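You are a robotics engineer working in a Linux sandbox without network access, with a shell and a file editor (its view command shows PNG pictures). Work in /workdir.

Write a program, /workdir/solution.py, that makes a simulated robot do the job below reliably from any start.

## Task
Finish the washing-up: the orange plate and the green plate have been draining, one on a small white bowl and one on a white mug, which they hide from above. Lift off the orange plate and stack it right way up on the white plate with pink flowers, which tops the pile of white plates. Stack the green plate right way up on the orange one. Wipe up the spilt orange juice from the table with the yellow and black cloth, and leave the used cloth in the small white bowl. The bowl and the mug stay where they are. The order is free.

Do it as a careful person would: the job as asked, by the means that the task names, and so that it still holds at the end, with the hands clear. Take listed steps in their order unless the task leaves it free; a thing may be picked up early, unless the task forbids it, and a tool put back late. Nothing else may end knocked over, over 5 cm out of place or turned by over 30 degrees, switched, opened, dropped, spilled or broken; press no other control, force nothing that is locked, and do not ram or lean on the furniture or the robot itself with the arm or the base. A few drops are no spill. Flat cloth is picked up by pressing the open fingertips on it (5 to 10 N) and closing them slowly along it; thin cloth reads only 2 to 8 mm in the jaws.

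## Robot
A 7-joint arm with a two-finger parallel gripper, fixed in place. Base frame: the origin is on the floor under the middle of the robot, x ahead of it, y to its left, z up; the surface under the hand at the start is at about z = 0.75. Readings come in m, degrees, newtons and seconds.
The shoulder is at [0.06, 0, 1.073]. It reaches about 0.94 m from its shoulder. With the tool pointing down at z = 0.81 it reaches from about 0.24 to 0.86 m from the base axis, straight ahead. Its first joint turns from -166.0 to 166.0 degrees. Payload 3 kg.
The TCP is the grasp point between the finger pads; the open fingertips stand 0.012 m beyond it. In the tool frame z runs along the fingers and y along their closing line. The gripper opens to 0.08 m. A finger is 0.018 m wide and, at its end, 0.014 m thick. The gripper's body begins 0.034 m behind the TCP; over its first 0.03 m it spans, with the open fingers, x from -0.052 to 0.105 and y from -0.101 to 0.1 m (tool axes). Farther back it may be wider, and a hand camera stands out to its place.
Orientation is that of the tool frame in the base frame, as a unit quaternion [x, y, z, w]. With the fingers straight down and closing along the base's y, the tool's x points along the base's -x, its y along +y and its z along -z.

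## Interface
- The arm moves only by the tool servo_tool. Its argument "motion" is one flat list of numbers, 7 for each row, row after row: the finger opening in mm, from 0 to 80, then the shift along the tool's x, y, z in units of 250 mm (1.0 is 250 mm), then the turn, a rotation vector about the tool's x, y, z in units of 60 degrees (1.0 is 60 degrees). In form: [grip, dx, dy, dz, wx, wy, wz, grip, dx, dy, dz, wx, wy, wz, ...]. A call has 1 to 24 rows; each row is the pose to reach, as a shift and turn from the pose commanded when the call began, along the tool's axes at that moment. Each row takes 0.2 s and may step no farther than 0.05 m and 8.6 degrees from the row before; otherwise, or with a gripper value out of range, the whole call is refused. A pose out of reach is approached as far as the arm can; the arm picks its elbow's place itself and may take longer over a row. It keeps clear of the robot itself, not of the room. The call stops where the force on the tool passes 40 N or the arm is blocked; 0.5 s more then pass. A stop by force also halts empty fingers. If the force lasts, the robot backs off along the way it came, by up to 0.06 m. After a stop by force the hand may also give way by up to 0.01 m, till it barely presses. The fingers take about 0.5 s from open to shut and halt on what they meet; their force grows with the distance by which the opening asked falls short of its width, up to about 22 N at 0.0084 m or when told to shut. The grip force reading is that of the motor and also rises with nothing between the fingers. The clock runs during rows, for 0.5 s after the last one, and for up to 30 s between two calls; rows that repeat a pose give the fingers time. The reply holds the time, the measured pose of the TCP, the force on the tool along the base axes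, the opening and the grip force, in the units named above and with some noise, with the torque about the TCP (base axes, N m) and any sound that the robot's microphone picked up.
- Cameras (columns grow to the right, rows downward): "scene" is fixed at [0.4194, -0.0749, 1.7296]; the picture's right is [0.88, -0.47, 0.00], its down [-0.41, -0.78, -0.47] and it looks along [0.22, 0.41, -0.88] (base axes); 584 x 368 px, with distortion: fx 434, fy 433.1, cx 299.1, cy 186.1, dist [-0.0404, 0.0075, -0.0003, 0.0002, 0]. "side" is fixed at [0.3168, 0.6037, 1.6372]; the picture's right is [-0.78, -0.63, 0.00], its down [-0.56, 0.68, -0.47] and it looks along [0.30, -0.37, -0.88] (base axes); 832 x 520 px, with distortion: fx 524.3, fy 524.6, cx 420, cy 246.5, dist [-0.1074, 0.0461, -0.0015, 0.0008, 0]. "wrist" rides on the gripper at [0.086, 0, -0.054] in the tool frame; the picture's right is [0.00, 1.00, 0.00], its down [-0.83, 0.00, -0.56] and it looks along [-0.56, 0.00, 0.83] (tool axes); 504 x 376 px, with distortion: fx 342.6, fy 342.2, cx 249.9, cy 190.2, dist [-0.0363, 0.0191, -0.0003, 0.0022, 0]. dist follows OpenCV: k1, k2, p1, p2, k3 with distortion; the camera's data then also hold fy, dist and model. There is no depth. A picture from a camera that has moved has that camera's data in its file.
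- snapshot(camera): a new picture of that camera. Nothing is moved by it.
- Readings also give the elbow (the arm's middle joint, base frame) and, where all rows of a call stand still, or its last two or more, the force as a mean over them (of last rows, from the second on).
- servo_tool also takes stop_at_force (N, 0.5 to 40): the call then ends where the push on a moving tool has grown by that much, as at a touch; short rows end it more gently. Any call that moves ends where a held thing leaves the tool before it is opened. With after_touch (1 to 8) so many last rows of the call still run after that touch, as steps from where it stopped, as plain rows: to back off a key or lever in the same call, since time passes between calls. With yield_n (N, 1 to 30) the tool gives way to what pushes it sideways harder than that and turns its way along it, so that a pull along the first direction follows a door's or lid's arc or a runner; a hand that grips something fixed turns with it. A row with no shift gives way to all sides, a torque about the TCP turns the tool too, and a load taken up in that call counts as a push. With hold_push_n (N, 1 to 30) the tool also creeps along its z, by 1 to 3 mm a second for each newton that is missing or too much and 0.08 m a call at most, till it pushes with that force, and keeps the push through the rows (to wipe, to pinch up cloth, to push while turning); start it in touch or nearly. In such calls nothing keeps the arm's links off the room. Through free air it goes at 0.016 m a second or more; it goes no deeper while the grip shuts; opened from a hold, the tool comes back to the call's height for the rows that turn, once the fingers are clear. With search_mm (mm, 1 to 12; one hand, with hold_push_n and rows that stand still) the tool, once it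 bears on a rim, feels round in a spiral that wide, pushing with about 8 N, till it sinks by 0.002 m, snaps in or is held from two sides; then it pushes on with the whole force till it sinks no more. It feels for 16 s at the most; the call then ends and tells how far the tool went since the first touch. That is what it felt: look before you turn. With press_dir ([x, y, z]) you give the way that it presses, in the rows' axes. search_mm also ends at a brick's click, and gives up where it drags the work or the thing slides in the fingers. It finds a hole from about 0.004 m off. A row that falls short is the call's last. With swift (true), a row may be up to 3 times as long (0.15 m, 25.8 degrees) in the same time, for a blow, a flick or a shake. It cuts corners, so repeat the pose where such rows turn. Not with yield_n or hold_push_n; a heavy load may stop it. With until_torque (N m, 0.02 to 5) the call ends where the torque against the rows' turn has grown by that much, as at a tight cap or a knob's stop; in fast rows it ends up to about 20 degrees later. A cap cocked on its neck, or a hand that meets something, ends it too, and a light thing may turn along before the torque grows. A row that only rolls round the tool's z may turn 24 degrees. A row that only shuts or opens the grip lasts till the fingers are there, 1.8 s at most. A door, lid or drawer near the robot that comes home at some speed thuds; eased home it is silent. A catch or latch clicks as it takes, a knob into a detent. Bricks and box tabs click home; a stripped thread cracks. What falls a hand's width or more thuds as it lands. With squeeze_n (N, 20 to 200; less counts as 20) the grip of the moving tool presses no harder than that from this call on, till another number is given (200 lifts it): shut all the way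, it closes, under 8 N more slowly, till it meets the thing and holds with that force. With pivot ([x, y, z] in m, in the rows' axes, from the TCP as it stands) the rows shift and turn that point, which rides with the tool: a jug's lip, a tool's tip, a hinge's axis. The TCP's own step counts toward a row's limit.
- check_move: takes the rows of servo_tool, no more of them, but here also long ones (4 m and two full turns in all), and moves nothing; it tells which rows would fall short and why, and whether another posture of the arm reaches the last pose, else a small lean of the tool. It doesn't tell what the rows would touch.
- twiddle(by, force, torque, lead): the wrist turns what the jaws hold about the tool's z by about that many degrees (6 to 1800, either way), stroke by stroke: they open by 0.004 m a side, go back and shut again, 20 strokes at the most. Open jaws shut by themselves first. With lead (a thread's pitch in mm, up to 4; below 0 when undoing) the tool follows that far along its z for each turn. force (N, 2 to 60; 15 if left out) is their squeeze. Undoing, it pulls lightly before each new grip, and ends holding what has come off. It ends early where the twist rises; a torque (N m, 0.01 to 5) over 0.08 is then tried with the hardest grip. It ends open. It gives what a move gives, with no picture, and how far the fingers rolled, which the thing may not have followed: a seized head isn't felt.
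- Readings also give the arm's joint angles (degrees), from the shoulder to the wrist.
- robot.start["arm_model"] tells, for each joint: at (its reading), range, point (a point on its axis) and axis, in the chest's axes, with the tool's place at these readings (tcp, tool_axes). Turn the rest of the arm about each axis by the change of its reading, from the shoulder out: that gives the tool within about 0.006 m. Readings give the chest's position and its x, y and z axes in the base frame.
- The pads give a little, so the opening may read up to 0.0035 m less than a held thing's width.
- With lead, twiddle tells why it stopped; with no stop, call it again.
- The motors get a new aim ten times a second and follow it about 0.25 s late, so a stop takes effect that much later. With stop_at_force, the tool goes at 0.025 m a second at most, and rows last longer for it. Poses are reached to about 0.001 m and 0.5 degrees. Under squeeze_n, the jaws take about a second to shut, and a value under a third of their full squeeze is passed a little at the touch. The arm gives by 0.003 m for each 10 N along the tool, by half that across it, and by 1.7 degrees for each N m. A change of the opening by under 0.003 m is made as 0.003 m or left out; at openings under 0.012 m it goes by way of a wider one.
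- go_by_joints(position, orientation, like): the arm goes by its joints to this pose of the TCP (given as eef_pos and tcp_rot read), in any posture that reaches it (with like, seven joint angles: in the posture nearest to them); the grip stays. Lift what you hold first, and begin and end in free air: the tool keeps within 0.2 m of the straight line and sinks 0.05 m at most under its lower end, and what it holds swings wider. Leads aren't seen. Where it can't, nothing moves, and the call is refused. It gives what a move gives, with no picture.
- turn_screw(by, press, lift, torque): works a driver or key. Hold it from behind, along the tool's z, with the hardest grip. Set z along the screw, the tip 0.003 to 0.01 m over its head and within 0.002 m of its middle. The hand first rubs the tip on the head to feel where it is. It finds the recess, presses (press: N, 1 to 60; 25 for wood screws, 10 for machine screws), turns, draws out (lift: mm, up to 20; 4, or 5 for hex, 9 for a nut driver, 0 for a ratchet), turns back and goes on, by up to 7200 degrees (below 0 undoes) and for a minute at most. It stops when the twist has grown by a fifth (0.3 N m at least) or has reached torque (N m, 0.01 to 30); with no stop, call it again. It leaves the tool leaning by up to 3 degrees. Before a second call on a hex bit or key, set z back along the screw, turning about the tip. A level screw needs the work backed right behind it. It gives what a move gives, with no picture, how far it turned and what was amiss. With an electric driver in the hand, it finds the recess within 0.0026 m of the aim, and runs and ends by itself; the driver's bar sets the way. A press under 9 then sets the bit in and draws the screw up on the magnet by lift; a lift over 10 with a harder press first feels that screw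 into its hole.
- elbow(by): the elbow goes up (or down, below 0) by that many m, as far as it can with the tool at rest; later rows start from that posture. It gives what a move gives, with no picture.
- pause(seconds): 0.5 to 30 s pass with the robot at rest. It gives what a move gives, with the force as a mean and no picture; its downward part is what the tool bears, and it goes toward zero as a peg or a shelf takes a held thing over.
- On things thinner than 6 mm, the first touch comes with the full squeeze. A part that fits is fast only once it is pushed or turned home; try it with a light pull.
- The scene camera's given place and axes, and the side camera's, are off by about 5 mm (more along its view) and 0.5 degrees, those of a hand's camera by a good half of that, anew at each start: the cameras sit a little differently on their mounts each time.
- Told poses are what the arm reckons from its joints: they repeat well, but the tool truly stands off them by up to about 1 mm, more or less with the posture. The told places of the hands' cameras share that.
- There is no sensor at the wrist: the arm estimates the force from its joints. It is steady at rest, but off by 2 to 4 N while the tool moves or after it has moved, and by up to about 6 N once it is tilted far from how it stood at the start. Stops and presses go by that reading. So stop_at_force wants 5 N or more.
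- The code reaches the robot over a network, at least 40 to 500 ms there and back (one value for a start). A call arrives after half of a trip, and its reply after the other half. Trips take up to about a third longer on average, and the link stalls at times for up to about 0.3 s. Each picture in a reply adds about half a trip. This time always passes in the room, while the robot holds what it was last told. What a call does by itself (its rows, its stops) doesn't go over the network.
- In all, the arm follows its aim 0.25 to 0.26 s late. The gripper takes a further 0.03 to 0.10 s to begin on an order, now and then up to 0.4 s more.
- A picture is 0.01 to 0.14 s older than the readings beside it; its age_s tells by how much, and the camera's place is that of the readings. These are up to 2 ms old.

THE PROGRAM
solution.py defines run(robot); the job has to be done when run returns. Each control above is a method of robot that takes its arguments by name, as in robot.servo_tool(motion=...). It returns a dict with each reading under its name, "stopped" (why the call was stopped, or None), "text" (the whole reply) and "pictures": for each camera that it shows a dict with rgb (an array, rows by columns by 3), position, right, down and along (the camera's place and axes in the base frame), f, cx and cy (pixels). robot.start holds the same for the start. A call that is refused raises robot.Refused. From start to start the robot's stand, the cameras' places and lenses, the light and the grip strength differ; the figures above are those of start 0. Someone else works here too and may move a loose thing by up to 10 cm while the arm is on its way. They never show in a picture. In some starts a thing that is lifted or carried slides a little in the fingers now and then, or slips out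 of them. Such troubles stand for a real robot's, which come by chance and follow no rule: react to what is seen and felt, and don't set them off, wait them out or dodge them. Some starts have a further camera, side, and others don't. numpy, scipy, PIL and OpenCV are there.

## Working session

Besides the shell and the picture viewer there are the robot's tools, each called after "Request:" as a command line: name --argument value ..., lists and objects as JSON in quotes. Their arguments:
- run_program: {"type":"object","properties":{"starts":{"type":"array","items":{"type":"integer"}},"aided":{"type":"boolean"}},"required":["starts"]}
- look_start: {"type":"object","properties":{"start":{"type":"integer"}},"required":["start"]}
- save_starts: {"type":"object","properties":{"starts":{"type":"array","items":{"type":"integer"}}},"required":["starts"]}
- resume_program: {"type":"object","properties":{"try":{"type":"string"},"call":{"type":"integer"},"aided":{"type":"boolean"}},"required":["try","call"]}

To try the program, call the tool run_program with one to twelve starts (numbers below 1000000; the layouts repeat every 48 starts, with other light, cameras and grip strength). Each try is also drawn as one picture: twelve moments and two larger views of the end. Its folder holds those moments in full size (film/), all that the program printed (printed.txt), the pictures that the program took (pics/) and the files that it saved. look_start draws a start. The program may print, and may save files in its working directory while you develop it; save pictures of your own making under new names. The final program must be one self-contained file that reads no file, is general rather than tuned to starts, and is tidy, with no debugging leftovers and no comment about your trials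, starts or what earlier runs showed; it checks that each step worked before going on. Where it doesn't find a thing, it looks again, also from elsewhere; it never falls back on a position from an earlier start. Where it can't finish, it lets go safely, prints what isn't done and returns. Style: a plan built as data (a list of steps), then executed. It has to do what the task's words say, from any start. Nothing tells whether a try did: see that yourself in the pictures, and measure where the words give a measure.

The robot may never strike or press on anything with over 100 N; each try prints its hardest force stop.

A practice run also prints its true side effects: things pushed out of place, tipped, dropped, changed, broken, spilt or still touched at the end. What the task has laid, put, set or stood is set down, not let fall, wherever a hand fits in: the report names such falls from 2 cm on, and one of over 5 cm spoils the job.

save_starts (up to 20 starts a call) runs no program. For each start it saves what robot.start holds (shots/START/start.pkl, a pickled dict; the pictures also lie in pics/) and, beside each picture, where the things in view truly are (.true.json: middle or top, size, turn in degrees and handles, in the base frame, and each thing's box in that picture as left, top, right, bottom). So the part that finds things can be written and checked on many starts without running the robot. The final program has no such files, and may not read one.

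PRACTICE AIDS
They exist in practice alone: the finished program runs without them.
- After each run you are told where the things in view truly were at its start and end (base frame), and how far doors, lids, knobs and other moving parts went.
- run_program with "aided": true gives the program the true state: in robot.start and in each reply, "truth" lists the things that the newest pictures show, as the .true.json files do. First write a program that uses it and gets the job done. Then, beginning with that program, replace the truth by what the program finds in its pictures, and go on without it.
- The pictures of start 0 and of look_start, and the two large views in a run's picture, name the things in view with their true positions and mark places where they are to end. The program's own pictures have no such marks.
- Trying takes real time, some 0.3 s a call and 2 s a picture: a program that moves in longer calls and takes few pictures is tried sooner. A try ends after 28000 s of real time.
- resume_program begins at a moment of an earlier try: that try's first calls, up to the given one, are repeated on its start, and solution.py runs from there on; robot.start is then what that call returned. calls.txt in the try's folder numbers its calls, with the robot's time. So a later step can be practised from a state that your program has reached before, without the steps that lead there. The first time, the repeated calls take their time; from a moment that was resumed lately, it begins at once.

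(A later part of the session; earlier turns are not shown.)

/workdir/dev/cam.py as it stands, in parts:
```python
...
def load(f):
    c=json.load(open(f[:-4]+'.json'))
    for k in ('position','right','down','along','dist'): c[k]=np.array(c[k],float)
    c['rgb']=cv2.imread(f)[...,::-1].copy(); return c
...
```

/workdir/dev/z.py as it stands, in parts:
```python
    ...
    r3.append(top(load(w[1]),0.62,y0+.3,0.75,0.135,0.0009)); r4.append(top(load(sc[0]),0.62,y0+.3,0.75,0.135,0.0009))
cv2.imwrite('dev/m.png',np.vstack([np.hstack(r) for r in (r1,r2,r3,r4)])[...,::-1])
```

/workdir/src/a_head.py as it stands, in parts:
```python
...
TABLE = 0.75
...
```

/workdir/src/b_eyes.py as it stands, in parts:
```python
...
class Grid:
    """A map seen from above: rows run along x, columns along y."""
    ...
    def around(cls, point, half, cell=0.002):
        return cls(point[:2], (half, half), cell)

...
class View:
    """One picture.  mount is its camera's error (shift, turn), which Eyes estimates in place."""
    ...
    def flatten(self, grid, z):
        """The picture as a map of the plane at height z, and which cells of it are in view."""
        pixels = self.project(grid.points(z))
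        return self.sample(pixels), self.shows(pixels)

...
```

```bash
cd /workdir; ls; ls src dev runs; cat src/a_head.py; cat src/b_eyes.py
```

```text
dev
pics
runs
shots
solution.py
src
start0
dev:
base.py
cam.py
kin.py
m.png
m2.png
mont.py
ov.py
ov.txt
ov0.png
ov1.png
ov2.png
ov3.png
prof.py
show.py
t1.py
z.py

runs:
003_start1
004_start1
005_start1
006_start0
006_start10
006_start11
006_start12
006_start2
006_start3
006_start4
006_start5
006_start6
006_start7
006_start8
006_start9
007_start10
007_start13
007_start14
007_start15
007_start16
007_start4
007_start7
007_start9

src:
a_head.py
b_eyes.py
"""Finish the washing-up: stack two draining plates, wipe up the juice, put the cloth in the bowl.

Eyes finds things in the pictures, Arm moves the robot, Kitchen joins the two into skills, and
run() works through a plan of steps, each of which is checked by looking.  Units: m, degrees, N.
"""
from dataclasses import dataclass, field
from itertools import combinations
from typing import Callable

import cv2
import numpy as np
from scipy import ndimage
from scipy.optimize import least_squares
from scipy.spatial.transform import Rotation

TABLE = 0.75
UP = np.array([0.0, 0.0, 1.0])


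class Trouble(Exception):
    """A step can't go on as it is; the text says why."""


def unit(vector):
    return vector / np.linalg.norm(vector)


def heading(azimuth):
    return np.array([np.cos(np.radians(azimuth)), np.sin(np.radians(azimuth)), 0.0])


def azimuth_of(vector):
    return np.degrees(np.arctan2(vector[1], vector[0]))


def wrap(angle):
    return (angle + 180) % 360 - 180


def apart(a, b):
    """Horizontal distance between two points."""
    return float(np.hypot(a[0] - b[0], a[1] - b[1]))


def turn(rotvec):
    return cv2.Rodrigues(np.asarray(rotvec, float))[0]


# ---------------------------------------------------------------------------------- the things

def channels(rgb):
    return np.moveaxis(np.asarray(rgb, np.float32) + 6, -1, 0)


def orange_tone(rgb):
    r, g, b = channels(rgb)
    return np.log(np.maximum(r - 0.4 * g - 0.5 * b, 0) + 15)


def green_tone(rgb):
    r, g, b = channels(rgb)
    return 2 * np.log(g / np.maximum(r, 1.3 * b)) + 0.3 * np.log(g)


def white_tone(rgb):
    return np.log(channels(rgb).min(axis=0) + 10)


def is_orange(rgb):
    r, g, b = channels(rgb)
    return (r > 1.22 * g) & (g > b) & (r > 60)


def is_green(rgb):
    r, g, b = channels(rgb)
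    return (g > 1.05 * r) & (g > 1.35 * b) & (g > 35)


def is_white(rgb):
    c = channels(rgb)
    return (c.min(axis=0) > 0.62 * c.max(axis=0)) & (c.max(axis=0) > 50)


@dataclass(frozen=True)
class Kind:
    """A sort of round thing: its shape and how its rim stands out in a picture."""
    name: str
    radius: float
    height: float
    tone: Callable = white_tone         # high on the thing, low around it
    colour: Callable = is_white
    slope: float = 0.0                  # of a plate's rim
    seat: float = 0.0                   # rim above the rim that bears it, when stacked
    flowers: float = 0.0                # radius of the ring of flowers that marks it
    raised: float = 0.1                 # how far above the table its foot may stand


ORANGE = Kind("orange plate", 0.1105, 0.0335, orange_tone, is_orange, slope=16.5, seat=0.011)
GREEN = Kind("green plate", 0.098, 0.033, green_tone, is_green, slope=29.0, seat=0.006)
FLOWERED = Kind("flowered plate", 0.095, 0.035, slope=20.0, flowers=0.070)
BOWL = Kind("white bowl", 0.0745, 0.0665, raised=0.0)
LIP = 0.0012                            # half the thickness of a rim
FLOWER_DEPTH = 0.008                    # the flowers lie this far below their plate's rim


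@dataclass(eq=False)
class Disc:
    """The rim of a round thing; pose holds its middle and the x and y of its normal."""
    kind: Kind
    pose: np.ndarray
    spread: np.ndarray = field(default_factory=lambda: np.array([0.03, 0.03, 0.03, 0.1, 0.1]))

    def __post_init__(self):
        self.pose = np.array(self.pose, float)
        self.guess = self.pose.copy()

    @property
    def centre(self):
        return self.pose[:3].copy()

    @property
    def normal(self):
        return unit(np.array([*self.pose[3:], 1.0]))

    @property
    def tilt(self):
        return np.degrees(np.arccos(self.normal[2]))

    def inward(self, azimuth):
        """The direction in the rim's plane that points along this azimuth."""
        flat = heading(azimuth)
        return unit(flat - UP * (flat[:2] @ self.pose[3:]))

    def ring(self, angles, radius, sunk=0.0):
        n, a = self.normal, self.inward(0)
        b = np.array([n[1] * a[2] - n[2] * a[1], n[2] * a[0] - n[0] * a[2], n[0] * a[1] - n[1] * a[0]])
        return self.pose[:3] - sunk * n + radius * (np.outer(np.cos(angles), a) + np.outer(np.sin(angles), b))


@dataclass
class Patch:
    """A flat blob on or near the table."""
    centre: np.ndarray
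    radius: float
    area: float


# -------------------------------------------------------------------------------------- seeing

class Grid:
    """A map seen from above: rows run along x, columns along y."""

    def __init__(self, middle=(0.65, 0.0), half=(0.5, 0.85), cell=0.003):
        self.cell = cell
        self.x, self.y = np.meshgrid(*(np.arange(m - h, m + h, cell) for m, h in zip(middle, half)),
                                     indexing="ij")

    @classmethod
    def around(cls, point, half, cell=0.002):
        return cls(point[:2], (half, half), cell)

    def points(self, z):
        return np.stack([self.x, self.y, np.full_like(self.x, z)], -1)

    def place(self, row, column, z):
        return np.array([self.x[0, 0] + row * self.cell, self.y[0, 0] + column * self.cell, z])

    def distance(self, point):
        return np.hypot(self.x - point[0], self.y - point[1])

    def brush(self, width):
        size = 2 * int(width / self.cell / 2) + 1
        return cv2.getStructuringElement(cv2.MORPH_ELLIPSE, (size, size))

    def blur(self, image, sigma):
        return cv2.GaussianBlur(np.asarray(image, np.float32), (0, 0), sigma / self.cell)

    def opened(self, mask, width):
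        return cv2.morphologyEx(mask.astype(np.uint8), cv2.MORPH_OPEN, self.brush(width)) > 0

    def closed(self, mask, width):
        return cv2.morphologyEx(mask.astype(np.uint8), cv2.MORPH_CLOSE, self.brush(width)) > 0

    def grown(self, mask, width):
        return cv2.dilate(mask.astype(np.uint8), self.brush(2 * width)) > 0

    def blobs(self, mask, least_area):
        """The mask's connected parts, largest first."""
        count, labels, stats, _ = cv2.connectedComponentsWithStats(mask.astype(np.uint8))
        area = stats[:, cv2.CC_STAT_AREA] * self.cell ** 2
        return [labels == k for k in sorted(range(1, count), key=lambda k: -area[k]) if area[k] >= least_area]

    def patch(self, blob, z):
        centre = np.array([self.x[blob].mean(), self.y[blob].mean(), z])
        return Patch(centre, self.distance(centre)[blob].max(), blob.sum() * self.cell ** 2)


class View:
    """One picture.  mount is its camera's error (shift, turn), which Eyes estimates in place."""

    def __init__(self, camera, picture, mount):
        self.camera, self.mount = camera, mount
        self.rgb = np.asarray(picture["rgb"], np.float32)
        self.position = np.asarray(picture["position"], float)
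        self.axes = np.column_stack([picture[k] for k in ("right", "down", "along")])
        self.focal = np.array([picture["f"], picture.get("fy", picture["f"])])
        self.middle = np.array([picture["cx"], picture["cy"]])
        self.dist = picture.get("dist", np.zeros(5))

    def project(self, points):
        """Pixels of base-frame points; far outside the picture for those out of its view."""
        local = ((points - self.position) @ self.axes - self.mount[:3]) @ turn(self.mount[3:])
        depth = np.maximum(local[..., 2], 1e-3)
        x, y = np.clip(local[..., 0] / depth, -1.5, 1.5), np.clip(local[..., 1] / depth, -1.5, 1.5)
        k1, k2, p1, p2, k3 = self.dist
        r = np.minimum(x * x + y * y, 1.5)
        gain = 1 + r * (k1 + r * (k2 + r * k3))
        bent = np.stack([x * gain + 2 * p1 * x * y + p2 * (r + 2 * x * x),
                         y * gain + 2 * p2 * x * y + p1 * (r + 2 * y * y)], -1)
        return np.where(local[..., 2:] > 0.02, bent * self.focal + self.middle, -1e4)

    def scale(self, points):
        """Pixels per metre at these points."""
        return self.focal[0] / np.maximum((points - self.position) @ self.axes[:, 2], 0.02)

    def shows(self, pixels):
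        height, width = self.rgb.shape[:2]
        u, v = pixels[..., 0], pixels[..., 1]
        inside = (u > 1) & (u < width - 2) & (v > 1) & (v < height - 2)
        if self.camera == "wrist":      # the fingers fill the bottom of the hand camera's picture
            inside &= v < self.middle[1] + 0.24 * self.focal[1]
        return inside

    def sample(self, pixels):
        pixels = pixels.astype(np.float32)
        return cv2.remap(self.rgb, pixels[..., 0], pixels[..., 1], cv2.INTER_LINEAR,
                         borderMode=cv2.BORDER_REPLICATE)

    def flatten(self, grid, z):
        """The picture as a map of the plane at height z, and which cells of it are in view."""
        pixels = self.project(grid.points(z))
        return self.sample(pixels), self.shows(pixels)

    def hidden_by(self, discs, grid, z):
        """Cells of the plane at height z that lie behind one of the discs."""
        hidden = np.zeros(grid.x.shape, bool)
        for disc in discs:
            share = (self.position[2] - z) / max(self.position[2] - disc.centre[2], 0.01)
            behind = self.position + (disc.centre - self.position) * share
            hidden |= grid.distance(behind) < disc.kind.radius * share + 0.012
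            hidden |= grid.distance(disc.centre) < disc.kind.radius * 0.7
        return hidden


@dataclass
class Sighting:
    """Points in one picture that lie on a disc's rim, or on its ring of flowers."""
    view: View
    disc: Disc
    angles: np.ndarray
    pixels: np.ndarray
    outward: np.ndarray
    support: float                      # share of the ring that was found

    @staticmethod
    def outline(view, disc, angles):
        """Where the ring should show at these angles, and its outward normals in the picture."""
        kind = disc.kind
        shape = (kind.flowers, FLOWER_DEPTH) if kind.flowers else (kind.radius - LIP, 0.0)
        points = disc.ring(angles, *shape)
        pixels = view.project(points)
        along = view.project(disc.ring(angles + 0.01, *shape)) - pixels
        outward = np.column_stack([-along[:, 1], along[:, 0]]) / (np.hypot(*along.T)[:, None] + 1e-9)
        return pixels + outward * (0 if kind.flowers else LIP) * view.scale(points)[:, None], outward

    def misses(self):
        """Weighted distances from the ring; many points of one rim share their errors."""
        pixels, _ = self.outline(self.view, self.disc, self.angles)
        miss = ((pixels - self.pixels) * self.outward).sum(axis=1)
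        noise = 0.3 + 0.0005 * self.view.scale(self.disc.pose[:3])
        miss = np.sign(miss) * np.sqrt(2 * np.log1p(0.5 * (miss / noise) ** 2))
        return miss * min(1.0, np.sqrt(14 / len(miss)))


def settle(sightings, mounts=None):
    """Fit the sighted discs, and the given cameras' mounts, to the pictures.  Returns the misfit."""
    blocks = [(disc.pose, disc.guess, disc.spread) for disc in {s.disc: None for s in sightings}]
    for camera, mount in (mounts or {}).items():
        spread = np.array([0.005, 0.005, 0.008, 0.009, 0.009, 0.009]) * (0.6 if camera == "wrist" else 1)
        blocks.append((mount, 0.0, spread))
    cuts = np.cumsum([len(value) for value, _, _ in blocks])[:-1]

    def residuals(x):
        for (value, guess, spread), part in zip(blocks, np.split(x, cuts)):
            value[:] = guess + spread * part
        return np.concatenate([x] + [s.misses() for s in sightings])

    start = np.concatenate([(value - guess) / spread for value, guess, spread in blocks])
    fit = least_squares(residuals, start, method="lm", ftol=1e-4, xtol=1e-4)
    return float((residuals(fit.x) ** 2).sum())


def trace_rim(view, disc, reaches=(0.010, 0.005, 0.003)):
    """Pull the disc onto the rim that the picture shows near it; None if there is no such rim."""
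    angles = np.linspace(0, 2 * np.pi, 96, endpoint=False)
    for reach in reaches:
        pixels, outward = Sighting.outline(view, disc, angles)
        span = max(2.5, reach * min(view.scale(disc.centre), 2000))
        steps = np.arange(-span - 3, span + 3.01, 0.5)
        lines = pixels[:, None] + steps[None, :, None] * outward[:, None]
        rgb = ndimage.gaussian_filter1d(view.sample(lines), 1.6, axis=1)
        change = np.linalg.norm(np.gradient(rgb, axis=1), axis=2) / (rgb.mean(axis=2) + 60)
        falls = np.gradient(disc.kind.tone(rgb), axis=1) < 0
        own = np.roll(disc.kind.colour(rgb), 4, axis=1)
        score = (change * falls * own * np.exp(-0.5 * (steps / span) ** 2))[:, 6:-6]
        best, rows = score.argmax(axis=1) + 6, np.arange(len(angles))
        found = (score.max(axis=1) > 0.025) & view.shows(pixels)
        if found.sum() < 20:
            return None
        near = best[:, None] + np.arange(-3, 4)
        weight = np.linalg.norm(np.gradient(rgb, axis=1), axis=2)[rows[:, None], near] ** 2 + 1e-9
        edges = pixels + outward * ((weight * steps[near]).sum(axis=1) / weight.sum(axis=1))[:, None]
        sighting = Sighting(view, disc, angles[found], edges[found], outward[found], 0.0)
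        settle([sighting])
    miss = ((Sighting.outline(view, disc, angles)[0] - edges) * outward).sum(axis=1)
    found &= abs(miss) < 0.6 + 0.0008 * view.scale(disc.centre)
    if found.sum() < 20:
        return None
    return Sighting(view, disc, angles[found], edges[found], outward[found], found.mean())


def spot_rim(view, kind, grid):
    """Search the grid for a rim of this kind at each height where it could be."""
    span = np.arange(-round(kind.radius / grid.cell) - 4, round(kind.radius / grid.cell) + 5) * grid.cell
    dx, dy = np.meshgrid(span, span, indexing="ij")
    out = np.hypot(dx, dy) + 1e-9
    ring = np.exp(-0.5 * ((out - kind.radius) / 0.003) ** 2)
    ring /= ring.sum()
    inner = (out < 0.9 * kind.radius) / (out < 0.9 * kind.radius).sum()
    guesses = []
    for z in TABLE + kind.height + np.arange(0, kind.raised + 0.001, 0.02):
        rgb, shown = view.flatten(grid, z)
        gx, gy = np.gradient(grid.blur(kind.tone(rgb), 0.003), grid.cell)
        length = (np.hypot(gx, gy) + 15) / np.maximum(shown, 1e-6)
        score = -cv2.filter2D(gx / length, -1, ring * dx / out, borderType=cv2.BORDER_CONSTANT)
        score -= cv2.filter2D(gy / length, -1, ring * dy / out, borderType=cv2.BORDER_CONSTANT)
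        score *= np.minimum(cv2.filter2D(kind.colour(rgb) * shown * 1.0, -1, inner) / 0.6, 1)
        guesses.append((score.max(), grid.place(*np.unravel_index(score.argmax(), score.shape), z)))
    score, centre = max(guesses, key=lambda guess: guess[0])
    if score < 0.17:
        return None
    sighting = trace_rim(view, Disc(kind, [*centre, 0, 0]))
    return sighting if sighting and sighting.support > 0.45 else None


def spot_flowers(view, kind, grid):
    """Search the grid for three pink flowers evenly spaced on a white plate."""
    z = TABLE + kind.height + kind.raised / 3
    rgb, shown = view.flatten(grid, z)
    r, g, b = channels(rgb)
    pink = np.minimum(r, 1.25 * b) - g
    pink = grid.blur(pink / (g + 60), 0.004) - grid.blur(pink / (g + 60), 0.012)
    on_white = grid.blur(is_white(rgb), 0.015) > 0.55
    peaks = np.argwhere((pink == ndimage.maximum_filter(pink, 9)) & (pink > 0.012) & on_white & shown)
    peaks = sorted(map(tuple, peaks), key=lambda peak: -pink[peak])[:25]
    best, strongest = None, 0.0
    for trio in combinations(peaks, 3):
        sides = np.hypot(*(np.array(trio) - np.roll(trio, 1, axis=0)).T) * grid.cell
        strength = min(pink[peak] for peak in trio)
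        fits = abs(sides.mean() / kind.flowers / np.sqrt(3) - 1) < 0.17 and np.ptp(sides) < 0.018
        if fits and strength > strongest:
            best, strongest = trio, strength
    if best is None:
        return None
    places = []
    for peak in best:
        weight = np.maximum(pink - 0.4 * pink[peak], 0) * (grid.distance(grid.place(*peak, z)) < 0.012)
        places.append(grid.place(*ndimage.center_of_mass(weight), z))
    places = np.array(places)
    disc = Disc(kind, [*(places.mean(axis=0) + UP * FLOWER_DEPTH), 0, 0], np.array([0.03] * 3 + [0.015] * 2))
    angles = np.radians([azimuth_of(place - disc.centre) for place in places])
    sighting = Sighting(view, disc, angles, view.project(places), Sighting.outline(view, disc, angles)[1], 1.0)
    settle([sighting])
    return sighting


def table_shades(view, grid, z, discs):
    """A map's brightness, yellowness and lack of blue against the lit table top, and its usable cells."""
    rgb, shown = view.flatten(grid, z)
    shown &= ~view.hidden_by(discs, grid, z)
    r, g, b = np.log(channels(grid.blur(rgb, 0.002)))
    shades = np.stack([g, g - r, g - b])
    wood = shown & (r - g > 0.3) & (g - b > 0.1) & (g - b < 0.9)
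    if wood.sum() < 200:
        return shades, np.zeros_like(shown)
    lit = wood & (r > np.percentile(r[wood], 70) - 0.25)
    return shades - np.median(shades[:, lit], axis=1)[:, None, None], shown


def juice_map(view, grid, discs):
    """Cells that look like juice, and cells that look like table, wet or not."""
    (bright, yellow, no_blue), shown = table_shades(view, grid, TABLE, discs)
    juice = (bright > 0.08) & (bright < 0.75) & (yellow > 0.06) & (yellow < 0.27) & (abs(no_blue - 0.15) < 0.3)
    table = (bright < 0.75) & (yellow > -0.12) & (yellow < np.where(bright < -0.3, 0.36, 0.27))
    return juice & shown, table & shown


def spot_spill(view, grid, discs):
    juice, table = juice_map(view, grid, discs)
    for blob in grid.blobs(grid.opened(grid.closed(juice, 0.006), 0.03), 0.0012):
        margin = grid.grown(blob, 0.025) & ~grid.grown(blob, 0.008)
        if (table & ~juice)[margin].mean() > 0.6:
            return grid.patch(blob, TABLE)
    return None


def yellow_map(view, grid, z, discs):
    (bright, yellow, no_blue), shown = table_shades(view, grid, z, discs)
    return shown & (yellow > np.where(bright < -0.3, 0.42, 0.3)) & (yellow < 0.75) & (no_blue > 0.45)


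def spot_cloth(view, grid, discs, z=TABLE + 0.025):
    yellow = grid.opened(yellow_map(view, grid, z, discs), 0.008)
    dark = channels(view.flatten(grid, z)[0]).max(axis=0) < 90
    for blob in grid.blobs(grid.closed(yellow, 0.03), 0.0015):
        hem = grid.grown(blob, 0.012) & ~yellow
        if blob.sum() * grid.cell ** 2 < 0.06 and dark[hem].mean() > 0.25:
            return grid.patch(ndimage.binary_fill_holes(blob), z)
    return None


class Eyes:
    """Takes pictures and keeps all sightings, so that the cameras correct each other's mounts."""

    def __init__(self, robot):
        self.robot = robot
        self.mounts = {camera: np.zeros(6) for camera in robot.start["pictures"]}
        self.sightings = []
        self.misfit = 0.0
        self.discs = {}

    def look(self, wrist=True):
        cameras = [camera for camera in self.mounts if wrist or camera != "wrist"]
        return [View(c, self.robot.snapshot(camera=c)["pictures"][c], self.mounts[c]) for c in cameras]

    def find(self, kind, views):
        """The disc of this kind as the views show it now, or None."""
        spot = spot_flowers if kind.flowers else spot_rim
        known = self.discs.get(kind)
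        grids = ([Grid.around(known.centre, 0.25, 0.003)] if known else []) + [Grid()]
        for grid in grids:
            seen = [s for s in (spot(view, kind, grid) for view in views) if s]
            if seen:
                return self.record(seen)
        return None

    def record(self, seen):
        """Take in simultaneous sightings of one thing, as a new disc if it has moved."""
        lead = max(seen, key=lambda s: s.support + (s.view.camera == "wrist"))
        seen = [s for s in seen if apart(s.disc.centre, lead.disc.centre) < 0.05]
        fresh, known = lead.disc, self.discs.get(lead.disc.kind)
        choices = [known, fresh] if known and apart(known.centre, fresh.centre) < 0.04 else [fresh]
        values = list(self.mounts.values()) + [s.disc.pose for s in self.sightings] + [c.pose for c in choices]
        before = [value.copy() for value in values]
        for disc in choices:
            for sighting in seen:
                sighting.disc = disc
            misfit = settle(self.sightings + seen, self.mounts)
            if misfit - self.misfit < 15 + 14 * len(seen):
                self.sightings, self.misfit = self.sightings + seen, misfit
                break
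            for value, old in zip(values, before):
                value[:] = old
        self.discs[disc.kind] = disc
        return disc

    def follow(self, guess, views):
        """Refine a disc whose place is nearly known, without keeping the sightings."""
        seen = [trace_rim(view, Disc(guess.kind, guess.pose, guess.spread), (0.016, 0.008, 0.004, 0.003))
                for view in views]
        seen = [s for s in seen if s and s.support > 0.3]
        if not seen:
            return None
        disc = Disc(guess.kind, guess.pose, guess.spread)
        disc.pose[:] = max(seen, key=lambda s: s.support).disc.pose
        for sighting in seen:
            sighting.disc = disc
        settle(seen)
        return disc
```

```bash
cd /workdir; cat dev/base.py; cat dev/kin.py; cat dev/t1.py; cat dev/cam.py; cat dev/mont.py; cat solution.py | tail -150
```

```text
import time
import numpy as np, cv2
from scipy.spatial.transform import Rotation as Rot

def side(az,pitch,flip=1):
    a,t=np.radians([az,pitch])
    z=np.array([np.cos(a)*np.cos(t),np.sin(a)*np.cos(t),-np.sin(t)])
    y=flip*np.array([np.cos(a)*np.sin(t),np.sin(a)*np.sin(t),np.cos(t)])
    return np.c_[np.cross(y,z),y,z]
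def down(az,lean=0):
    a,t=np.radians([az,lean])
    z=np.array([np.cos(a)*np.sin(t),np.sin(a)*np.sin(t),-np.cos(t)])
    y=np.array([-np.sin(a),np.cos(a),0])
    return np.c_[np.cross(y,z),y,z]
class Arm:
    def __init__(s,robot):
        s.r=robot; s.grip=80; s.take(robot.start)
    def take(s,o):
        s.o=o; s.p=np.array(o['eef_pos']); s.R=Rot.from_quat(o['tcp_rot']).as_matrix(); return o
    def log(s,tag):
        o=s.o
        print(tag,'t',o['t'],'p',o['eef_pos'],'F',o['contact_force'],'M',o['wrist_torque'],'gap',o['finger_gap'],o['finger_force'],'q',o['joint angles'],o['stopped'],list(o.get('pictures',{})))
    def move(s,p=None,R=None,grip=None,step=0.04,turn=7,hold=0,**kw):
        p=s.p.copy() if p is None else np.array(p,float); R=s.R.copy() if R is None else R
        if grip is not None: s.grip=grip
        while True:
            d=s.R.T@(p-s.p); w=Rot.from_matrix(s.R.T@R).as_rotvec(degrees=True)
            n=int(max(1,np.ceil(np.linalg.norm(d)/step),np.ceil(np.linalg.norm(w)/turn)))
            m=min(n,24-hold)
            rows=[np.r_[s.grip,d*k/n/0.25,w*k/n/60] for k in range(1,m+1)]
            if m==n: rows+=[rows[-1]]*hold
            s.take(s.r.servo_tool(motion=[float(x) for x in np.ravel(rows)],**kw))
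            if m==n or s.o['stopped']: return s.o
    def joints(s,p,R,like=None):
        kw={} if like is None else dict(like=[float(x) for x in like])
        return s.take(s.r.go_by_joints(position=[float(x) for x in p],orientation=[float(x) for x in Rot.from_matrix(R).as_quat()],**kw))
def thing(o,name):
    T=o['truth']; T=T['things'] if isinstance(T,dict) else T
    for t in T:
        if t['name']==name: return t
import pickle, numpy as np
from scipy.spatial.transform import Rotation as Rot
from scipy.optimize import least_squares
S=pickle.load(open('/workdir/shots/0/start.pkl','rb'))
M=S['arm_model']; C=np.array(S['chest position'])
AT=np.array(M['at']);RG=np.array(M['range']);PT=np.array(M['point']);AX=np.array(M['axis'])
AX/=np.linalg.norm(AX,axis=1)[:,None]
T0=np.array(M['tool_axes']).T
def fk(q,pts=False):
    R=np.eye(3);t=np.zeros(3);P=[]
    for i in range(7):
        P.append(R@PT[i]+t+C)
        Ri=Rot.from_rotvec(AX[i]*np.radians(q[i]-AT[i])).as_matrix()
        t=t+R@(PT[i]-Ri@PT[i]);R=R@Ri
    out=(R@np.array(M['tcp'])+t+C,R@T0)
    return out+(np.array(P),) if pts else out
def ik(p,R,q0,w=0.002):
    q0=np.clip(q0,RG[:,0]+1,RG[:,1]-1)
    mid=RG.mean(1);half=(RG[:,1]-RG[:,0])/2
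    def f(q):
        a,B=fk(q)
        return np.r_[(a-p)*10,Rot.from_matrix(B@R.T).as_rotvec()*3,w*((q-mid)/half)**3*5,w*q[2]/60]
    r=least_squares(f,q0,bounds=(RG[:,0],RG[:,1]))
    return r.x,np.linalg.norm(r.fun[:6])
def side(az,pitch,flip=1):
    a,t=np.radians([az,pitch])
    z=np.array([np.cos(a)*np.cos(t),np.sin(a)*np.cos(t),-np.sin(t)])
    y=flip*np.array([np.cos(a)*np.sin(t),np.sin(a)*np.sin(t),np.cos(t)])
    return np.c_[np.cross(y,z),y,z]
if __name__=='__main__':
    np.set_printoptions(precision=2,suppress=True,linewidth=150)
    for y0 in (0.11,0.21):
      for name,c,r,z,azs in (('orange',(0.58,y0),0.1,0.83,(-110,-90,-70,20,40,60)),('green',(0.39,y0+.14),0.088,0.857,(-130,-110,-90,-70,-50,80)),('pile',(0.886,y0+.05),0.1,0.83,(-70,-50,-35,-20,30,45))):
        for az in azs:
          for flip in (1,-1):
            R=side(az,30,flip);p=np.array([c[0]-r*np.cos(np.radians(az)),c[1]-r*np.sin(np.radians(az)),z])
            q,e=ik(p,R,np.array([np.degrees(np.arctan2(p[1],p[0])),20,0,120,0,50,-45]))
            print(y0,name,az,flip,np.round(q),round(e,3),fk(q,True)[2][[3,4]].ravel())
import sys,pickle,json,time,os
exec(open('src/a_head.py').read()+open('src/b_eyes.py').read())
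np.set_printoptions(precision=0,suppress=True,linewidth=200)
def tru(T,name):
    t=[x for x in T if x['name']==name][0]; c=np.array(t['centre'])
    return c+[0,0,t['size'][2]/2-0.0012] if 'size' in t else c
for s in range(36):
    d=pickle.load(open(f'shots/{s}/start.pkl','rb')); T=json.load(open(f'shots/{s}/pics/000_scene.true.json'))['things']
    y0=tru(T,'plastic plate')[1]
    line=''
    for cam in ('scene','side'):
        v=View(cam,d['pictures'][cam],np.zeros(6)); g=Grid(); discs=[]
        line+=' |'
        for k,n in ((ORANGE,'plastic plate'),(GREEN,'ribbed plate'),(FLOWERED,'flowered plate'),(BOWL,None)):
            r=(spot_flowers if k.flowers else spot_rim)(v,k,g)
            if r and n: discs.append(r.disc)
            if n: line+=' %-8s'%('--' if not r else '%d/%.1f'%(1000*apart(r.disc.centre,tru(T,n)),r.support))
            elif r: line+=' BOWL%.2f'%r.support
        p=spot_spill(v,g,discs); line+=' S %-10s'%('--' if not p else '%d/%d'%(1000*apart(p.centre,[0.547,y0+0.285]),p.area*1e4))
        p=spot_cloth(v,g,discs); line+=' C %-10s'%('--' if not p else '%d/%d'%(1000*apart(p.centre,[0.7,y0+0.29]),p.area*1e4))
    print(s,line)
import json, cv2, numpy as np
def load(f):
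    c=json.load(open(f[:-4]+'.json'))
    for k in ('position','right','down','along','dist'): c[k]=np.array(c[k],float)
    c['rgb']=cv2.imread(f)[...,::-1].copy(); return c
def project(c,P):
    d=np.asarray(P,float)-c['position']
    z=d@c['along'];x=d@c['right']/z;y=d@c['down']/z
    k1,k2,p1,p2,k3=c['dist'];r=x*x+y*y;g=1+r*(k1+r*(k2+r*k3))
    u=x*g+2*p1*x*y+p2*(r+2*x*x);v=y*g+p1*(r+2*y*y)+2*p2*x*y
    return np.stack([u*c['f']+c['cx'],v*c['fy']+c['cy']],-1)
def warp(c,P):
    uv=project(c,P).astype(np.float32)
    return cv2.remap(c['rgb'],uv[...,0],uv[...,1],cv2.INTER_CUBIC)
import sys, cv2, numpy as np
out,cols,scale=sys.argv[1],int(sys.argv[2]),float(sys.argv[3])
ims=[]
for f in sys.argv[4:]:
    im=cv2.imread(f); im=cv2.resize(im,None,fx=scale,fy=scale,interpolation=cv2.INTER_CUBIC if scale>1 else cv2.INTER_AREA)
    cv2.putText(im,'/'.join(f.split('/')[-3::2])[-28:-4],(3,14),0,0.45,(255,255,0),1); ims.append(im)
h=max(i.shape[0] for i in ims);w=max(i.shape[1] for i in ims)
ims=[cv2.copyMakeBorder(i,0,h-i.shape[0],0,w-i.shape[1],0) for i in ims]
while len(ims)%cols: ims.append(ims[0]*0)
cv2.imwrite(out,np.vstack([np.hstack(ims[r:r+cols]) for r in range(0,len(ims),cols)]))
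import time
import numpy as np, cv2
from scipy.spatial.transform import Rotation as Rot

def side(az,pitch,flip=1):
    a,t=np.radians([az,pitch])
    z=np.array([np.cos(a)*np.cos(t),np.sin(a)*np.cos(t),-np.sin(t)])
    y=flip*np.array([np.cos(a)*np.sin(t),np.sin(a)*np.sin(t),np.cos(t)])
    return np.c_[np.cross(y,z),y,z]
def down(az,lean=0):
    a,t=np.radians([az,lean])
    z=np.array([np.cos(a)*np.sin(t),np.sin(a)*np.sin(t),-np.cos(t)])
    y=np.array([-np.sin(a),np.cos(a),0])
    return np.c_[np.cross(y,z),y,z]
class Arm:
    def __init__(s,robot):
        s.r=robot; s.grip=80; s.take(robot.start)
    def take(s,o):
        s.o=o; s.p=np.array(o['eef_pos']); s.R=Rot.from_quat(o['tcp_rot']).as_matrix(); return o
    def log(s,tag):
        o=s.o
        print(tag,'t',o['t'],'p',o['eef_pos'],'F',o['contact_force'],'M',o['wrist_torque'],'gap',o['finger_gap'],o['finger_force'],'q',o['joint angles'],o['stopped'],list(o.get('pictures',{})))
    def move(s,p=None,R=None,grip=None,step=0.04,turn=7,hold=0,**kw):
        p=s.p.copy() if p is None else np.array(p,float); R=s.R.copy() if R is None else R
        if grip is not None: s.grip=grip
        while True:
            d=s.R.T@(p-s.p); w=Rot.from_matrix(s.R.T@R).as_rotvec(degrees=True)
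            n=int(max(1,np.ceil(np.linalg.norm(d)/step),np.ceil(np.linalg.norm(w)/turn)))
            m=min(n,24-hold)
            rows=[np.r_[s.grip,d*k/n/0.25,w*k/n/60] for k in range(1,m+1)]
            if m==n: rows+=[rows[-1]]*hold
            s.take(s.r.servo_tool(motion=[float(x) for x in np.ravel(rows)],**kw))
            if m==n or s.o['stopped']: return s.o
    def joints(s,p,R,like=None):
        kw={} if like is None else dict(like=[float(x) for x in like])
        return s.take(s.r.go_by_joints(position=[float(x) for x in p],orientation=[float(x) for x in Rot.from_matrix(R).as_quat()],**kw))
def thing(o,name):
    T=o['truth']; T=T['things'] if isinstance(T,dict) else T
    for t in T:
        if t['name']==name: return t
import pickle
def run(robot):
    a=Arm(robot); log=open('log.txt','w'); data=[]
    cams=list(robot.start['pictures'])
    data.append(dict(tag='start',pics=robot.start['pictures'],truth=robot.start['truth'],q=a.o['joint angles'],p=a.p,R=a.R))
    def shot(tag,cs=cams):
        pics={}
        for c in cs:
            if c in cams: o=robot.snapshot(camera=c); pics.update(o['pictures'])
        data.append(dict(tag=tag,pics=pics,truth=o['truth'],q=a.o['joint angles'],p=a.p,R=a.R))
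    def tr(tag,name):
        t=thing(a.o,name);f=thing(a.o,'flowered plate')
        print(tag,a.o['t'],'gap',a.o['finger_gap'],'F',a.o['contact_force'],t and (t['centre'],t['tilt'],np.round(1000*a.R.T@(np.array(t['centre'])-a.p))),f and f['centre'], (a.o['stopped'] or '')[:30],file=log,flush=True)
        return t
    def view(c,dist=0.36):
        az=np.degrees(np.arctan2(c[1],c[0]-0.06)); R=down(az)
        p=np.array(c)-R@np.array([-0.56,0,0.83])*dist-R@np.array([0.086,0,-0.054])-R[:,0]*0.03
        return p,R,[az,10,0,110,0,60,0]
    y0=thing(a.o,'plastic plate')['centre'][1]
    a.joints(*view([0.64,y0+0.3,0.76],0.42)); shot('cloth')
    a.joints(*view([0.886,y0+0.05,0.82])); shot('pile')
    for name,r,slope,pitch,az,like,ze,pp in (('plastic plate',0.1105,16.5,29,-90,[33,45,5,95,-47,89,-120],0.850,24),('ribbed plate',0.098,29,30,-80,[55,33,8,110,-36,90,-110],0.857,37)):
        t=thing(a.o,name); c=np.array(t['centre']); top=t['foot_top_z'][1]
        a.joints(*view([c[0],c[1],top])); shot('view '+name,['wrist','scene'])
        depth=0.012
        u=np.array([np.cos(np.radians(az)),np.sin(np.radians(az)),0])
        R=side(az,pitch)
        g=np.r_[c[:2],top-0.002-depth*np.tan(np.radians(slope))]-u*(r-depth)
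        a.joints(g-R[:,2]*0.10+[0,0,0.10],R,like)
        t=tr('over',name); shot('over '+name,['wrist'])
        a.move(g-R[:,2]*0.05,R,grip=35); tr('pre',name); shot('pre '+name,['wrist','scene'])
        a.move(g,R,step=0.015); tr('at',name)
        a.move(grip=0,hold=2); tr('shut',name)
        a.move(g+[0,0,0.06],side(az,slope+2),step=0.015); t=tr('up',name)
        off=a.R.T@(np.array(t['centre'])-a.p)
        pile=np.array(thing(a.o,'flowered plate')['centre'])
        R2=side(-35,pp)
        goal=pile-R2@off; goal[2]=ze+0.045
        a.move(goal,R2,step=0.03,turn=5); t=tr('over pile',name); shot('held '+name)
        off=a.R.T@(np.array(t['centre'])-a.p)
        goal=pile-R2@off; goal[2]=ze-0.012*np.sin(np.radians(pp))
        a.move(goal,R2,step=0.01,stop_at_force=6); tr('down',name)
        u2=np.array([np.cos(np.radians(-35)),np.sin(np.radians(-35)),0])
        E=a.p+R2@[0,-0.0015,-0.012]
        for gp in (14,26,40):
            a.move(E-R2@[0,-gp/2000,-0.012],grip=gp)
        tr('open',name)
        for th in np.linspace(pp,70,4)[1:]:
            R3=side(-35,th); a.move(E+[0,0,0.004*(th-pp)/(70-pp)]-R3@[0,-0.02,-0.012],R3,turn=6)
        tr('steep',name)
        a.move(a.p-0.02*u2,step=0.003); tr('out',name)
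        a.move(a.p-0.01*u2+[0,0,0.14],step=0.03); tr('away',name)
        a.joints(*view([0.886,y0+0.05,0.83])); shot('stacked '+name)
    a.joints(*view([0.58,y0,0.82])); shot('bowl',['wrist','scene'])
    pickle.dump(data,open('data.pkl','wb'))
```

```bash
cd /workdir; cat > dev/t2.py <<'E'
import sys,pickle,json,time,os
exec(open('src/a_head.py').read()+open('src/b_eyes.py').read())
def tru(T,name):
    t=[x for x in T if x['name']==name][0]; c=np.array(t['centre'])
    return c+[0,0,t['size'][2]/2-0.0012] if 'size' in t else c
ims=[]
for s in range(36):
    d=pickle.load(open(f'shots/{s}/start.pkl','rb')); T=json.load(open(f'shots/{s}/pics/000_scene.true.json'))['things']
    y0=tru(T,'plastic plate')[1]
    if s==0: print([ (t['name'],t['centre']) for t in T])
    for cam in ('scene','side'):
        v=View(cam,d['pictures'][cam],np.zeros(6)); g=Grid.around([0.6,y0+0.29],0.16,0.002)
        im=v.flatten(g,TABLE)[0].clip(0,255).astype(np.uint8)[::-1,::-1,::-1].copy()
        cv2.putText(im,f'{s}{cam[:2]}',(2,12),0,0.4,(255,255,0),1); ims.append(im[:160,:160])
cv2.imwrite('dev/m.png',np.vstack([np.hstack(ims[r:r+12]) for r in range(0,72,12)]))
E
python dev/t2.py
```

```text
[('plastic plate', [0.58, 0.21, 0.819]), ('flowered plate', [0.886, 0.261, 0.802]), ('ribbed plate', [0.39, 0.35, 0.847]), ('microfibre cloth', [0.715, 0.513, 0.768]), ('cereal bowl', [0.58, 0.21, 0.784]), ('tumbler', [0.622, -0.118, 0.796]), ('tumbler', [0.61, -0.025, 0.796]), ('spoon', [0.548, -0.34, 0.759]), ('spoon', [0.592, -0.34, 0.759]), ('fork', [0.636, -0.34, 0.761])]
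```

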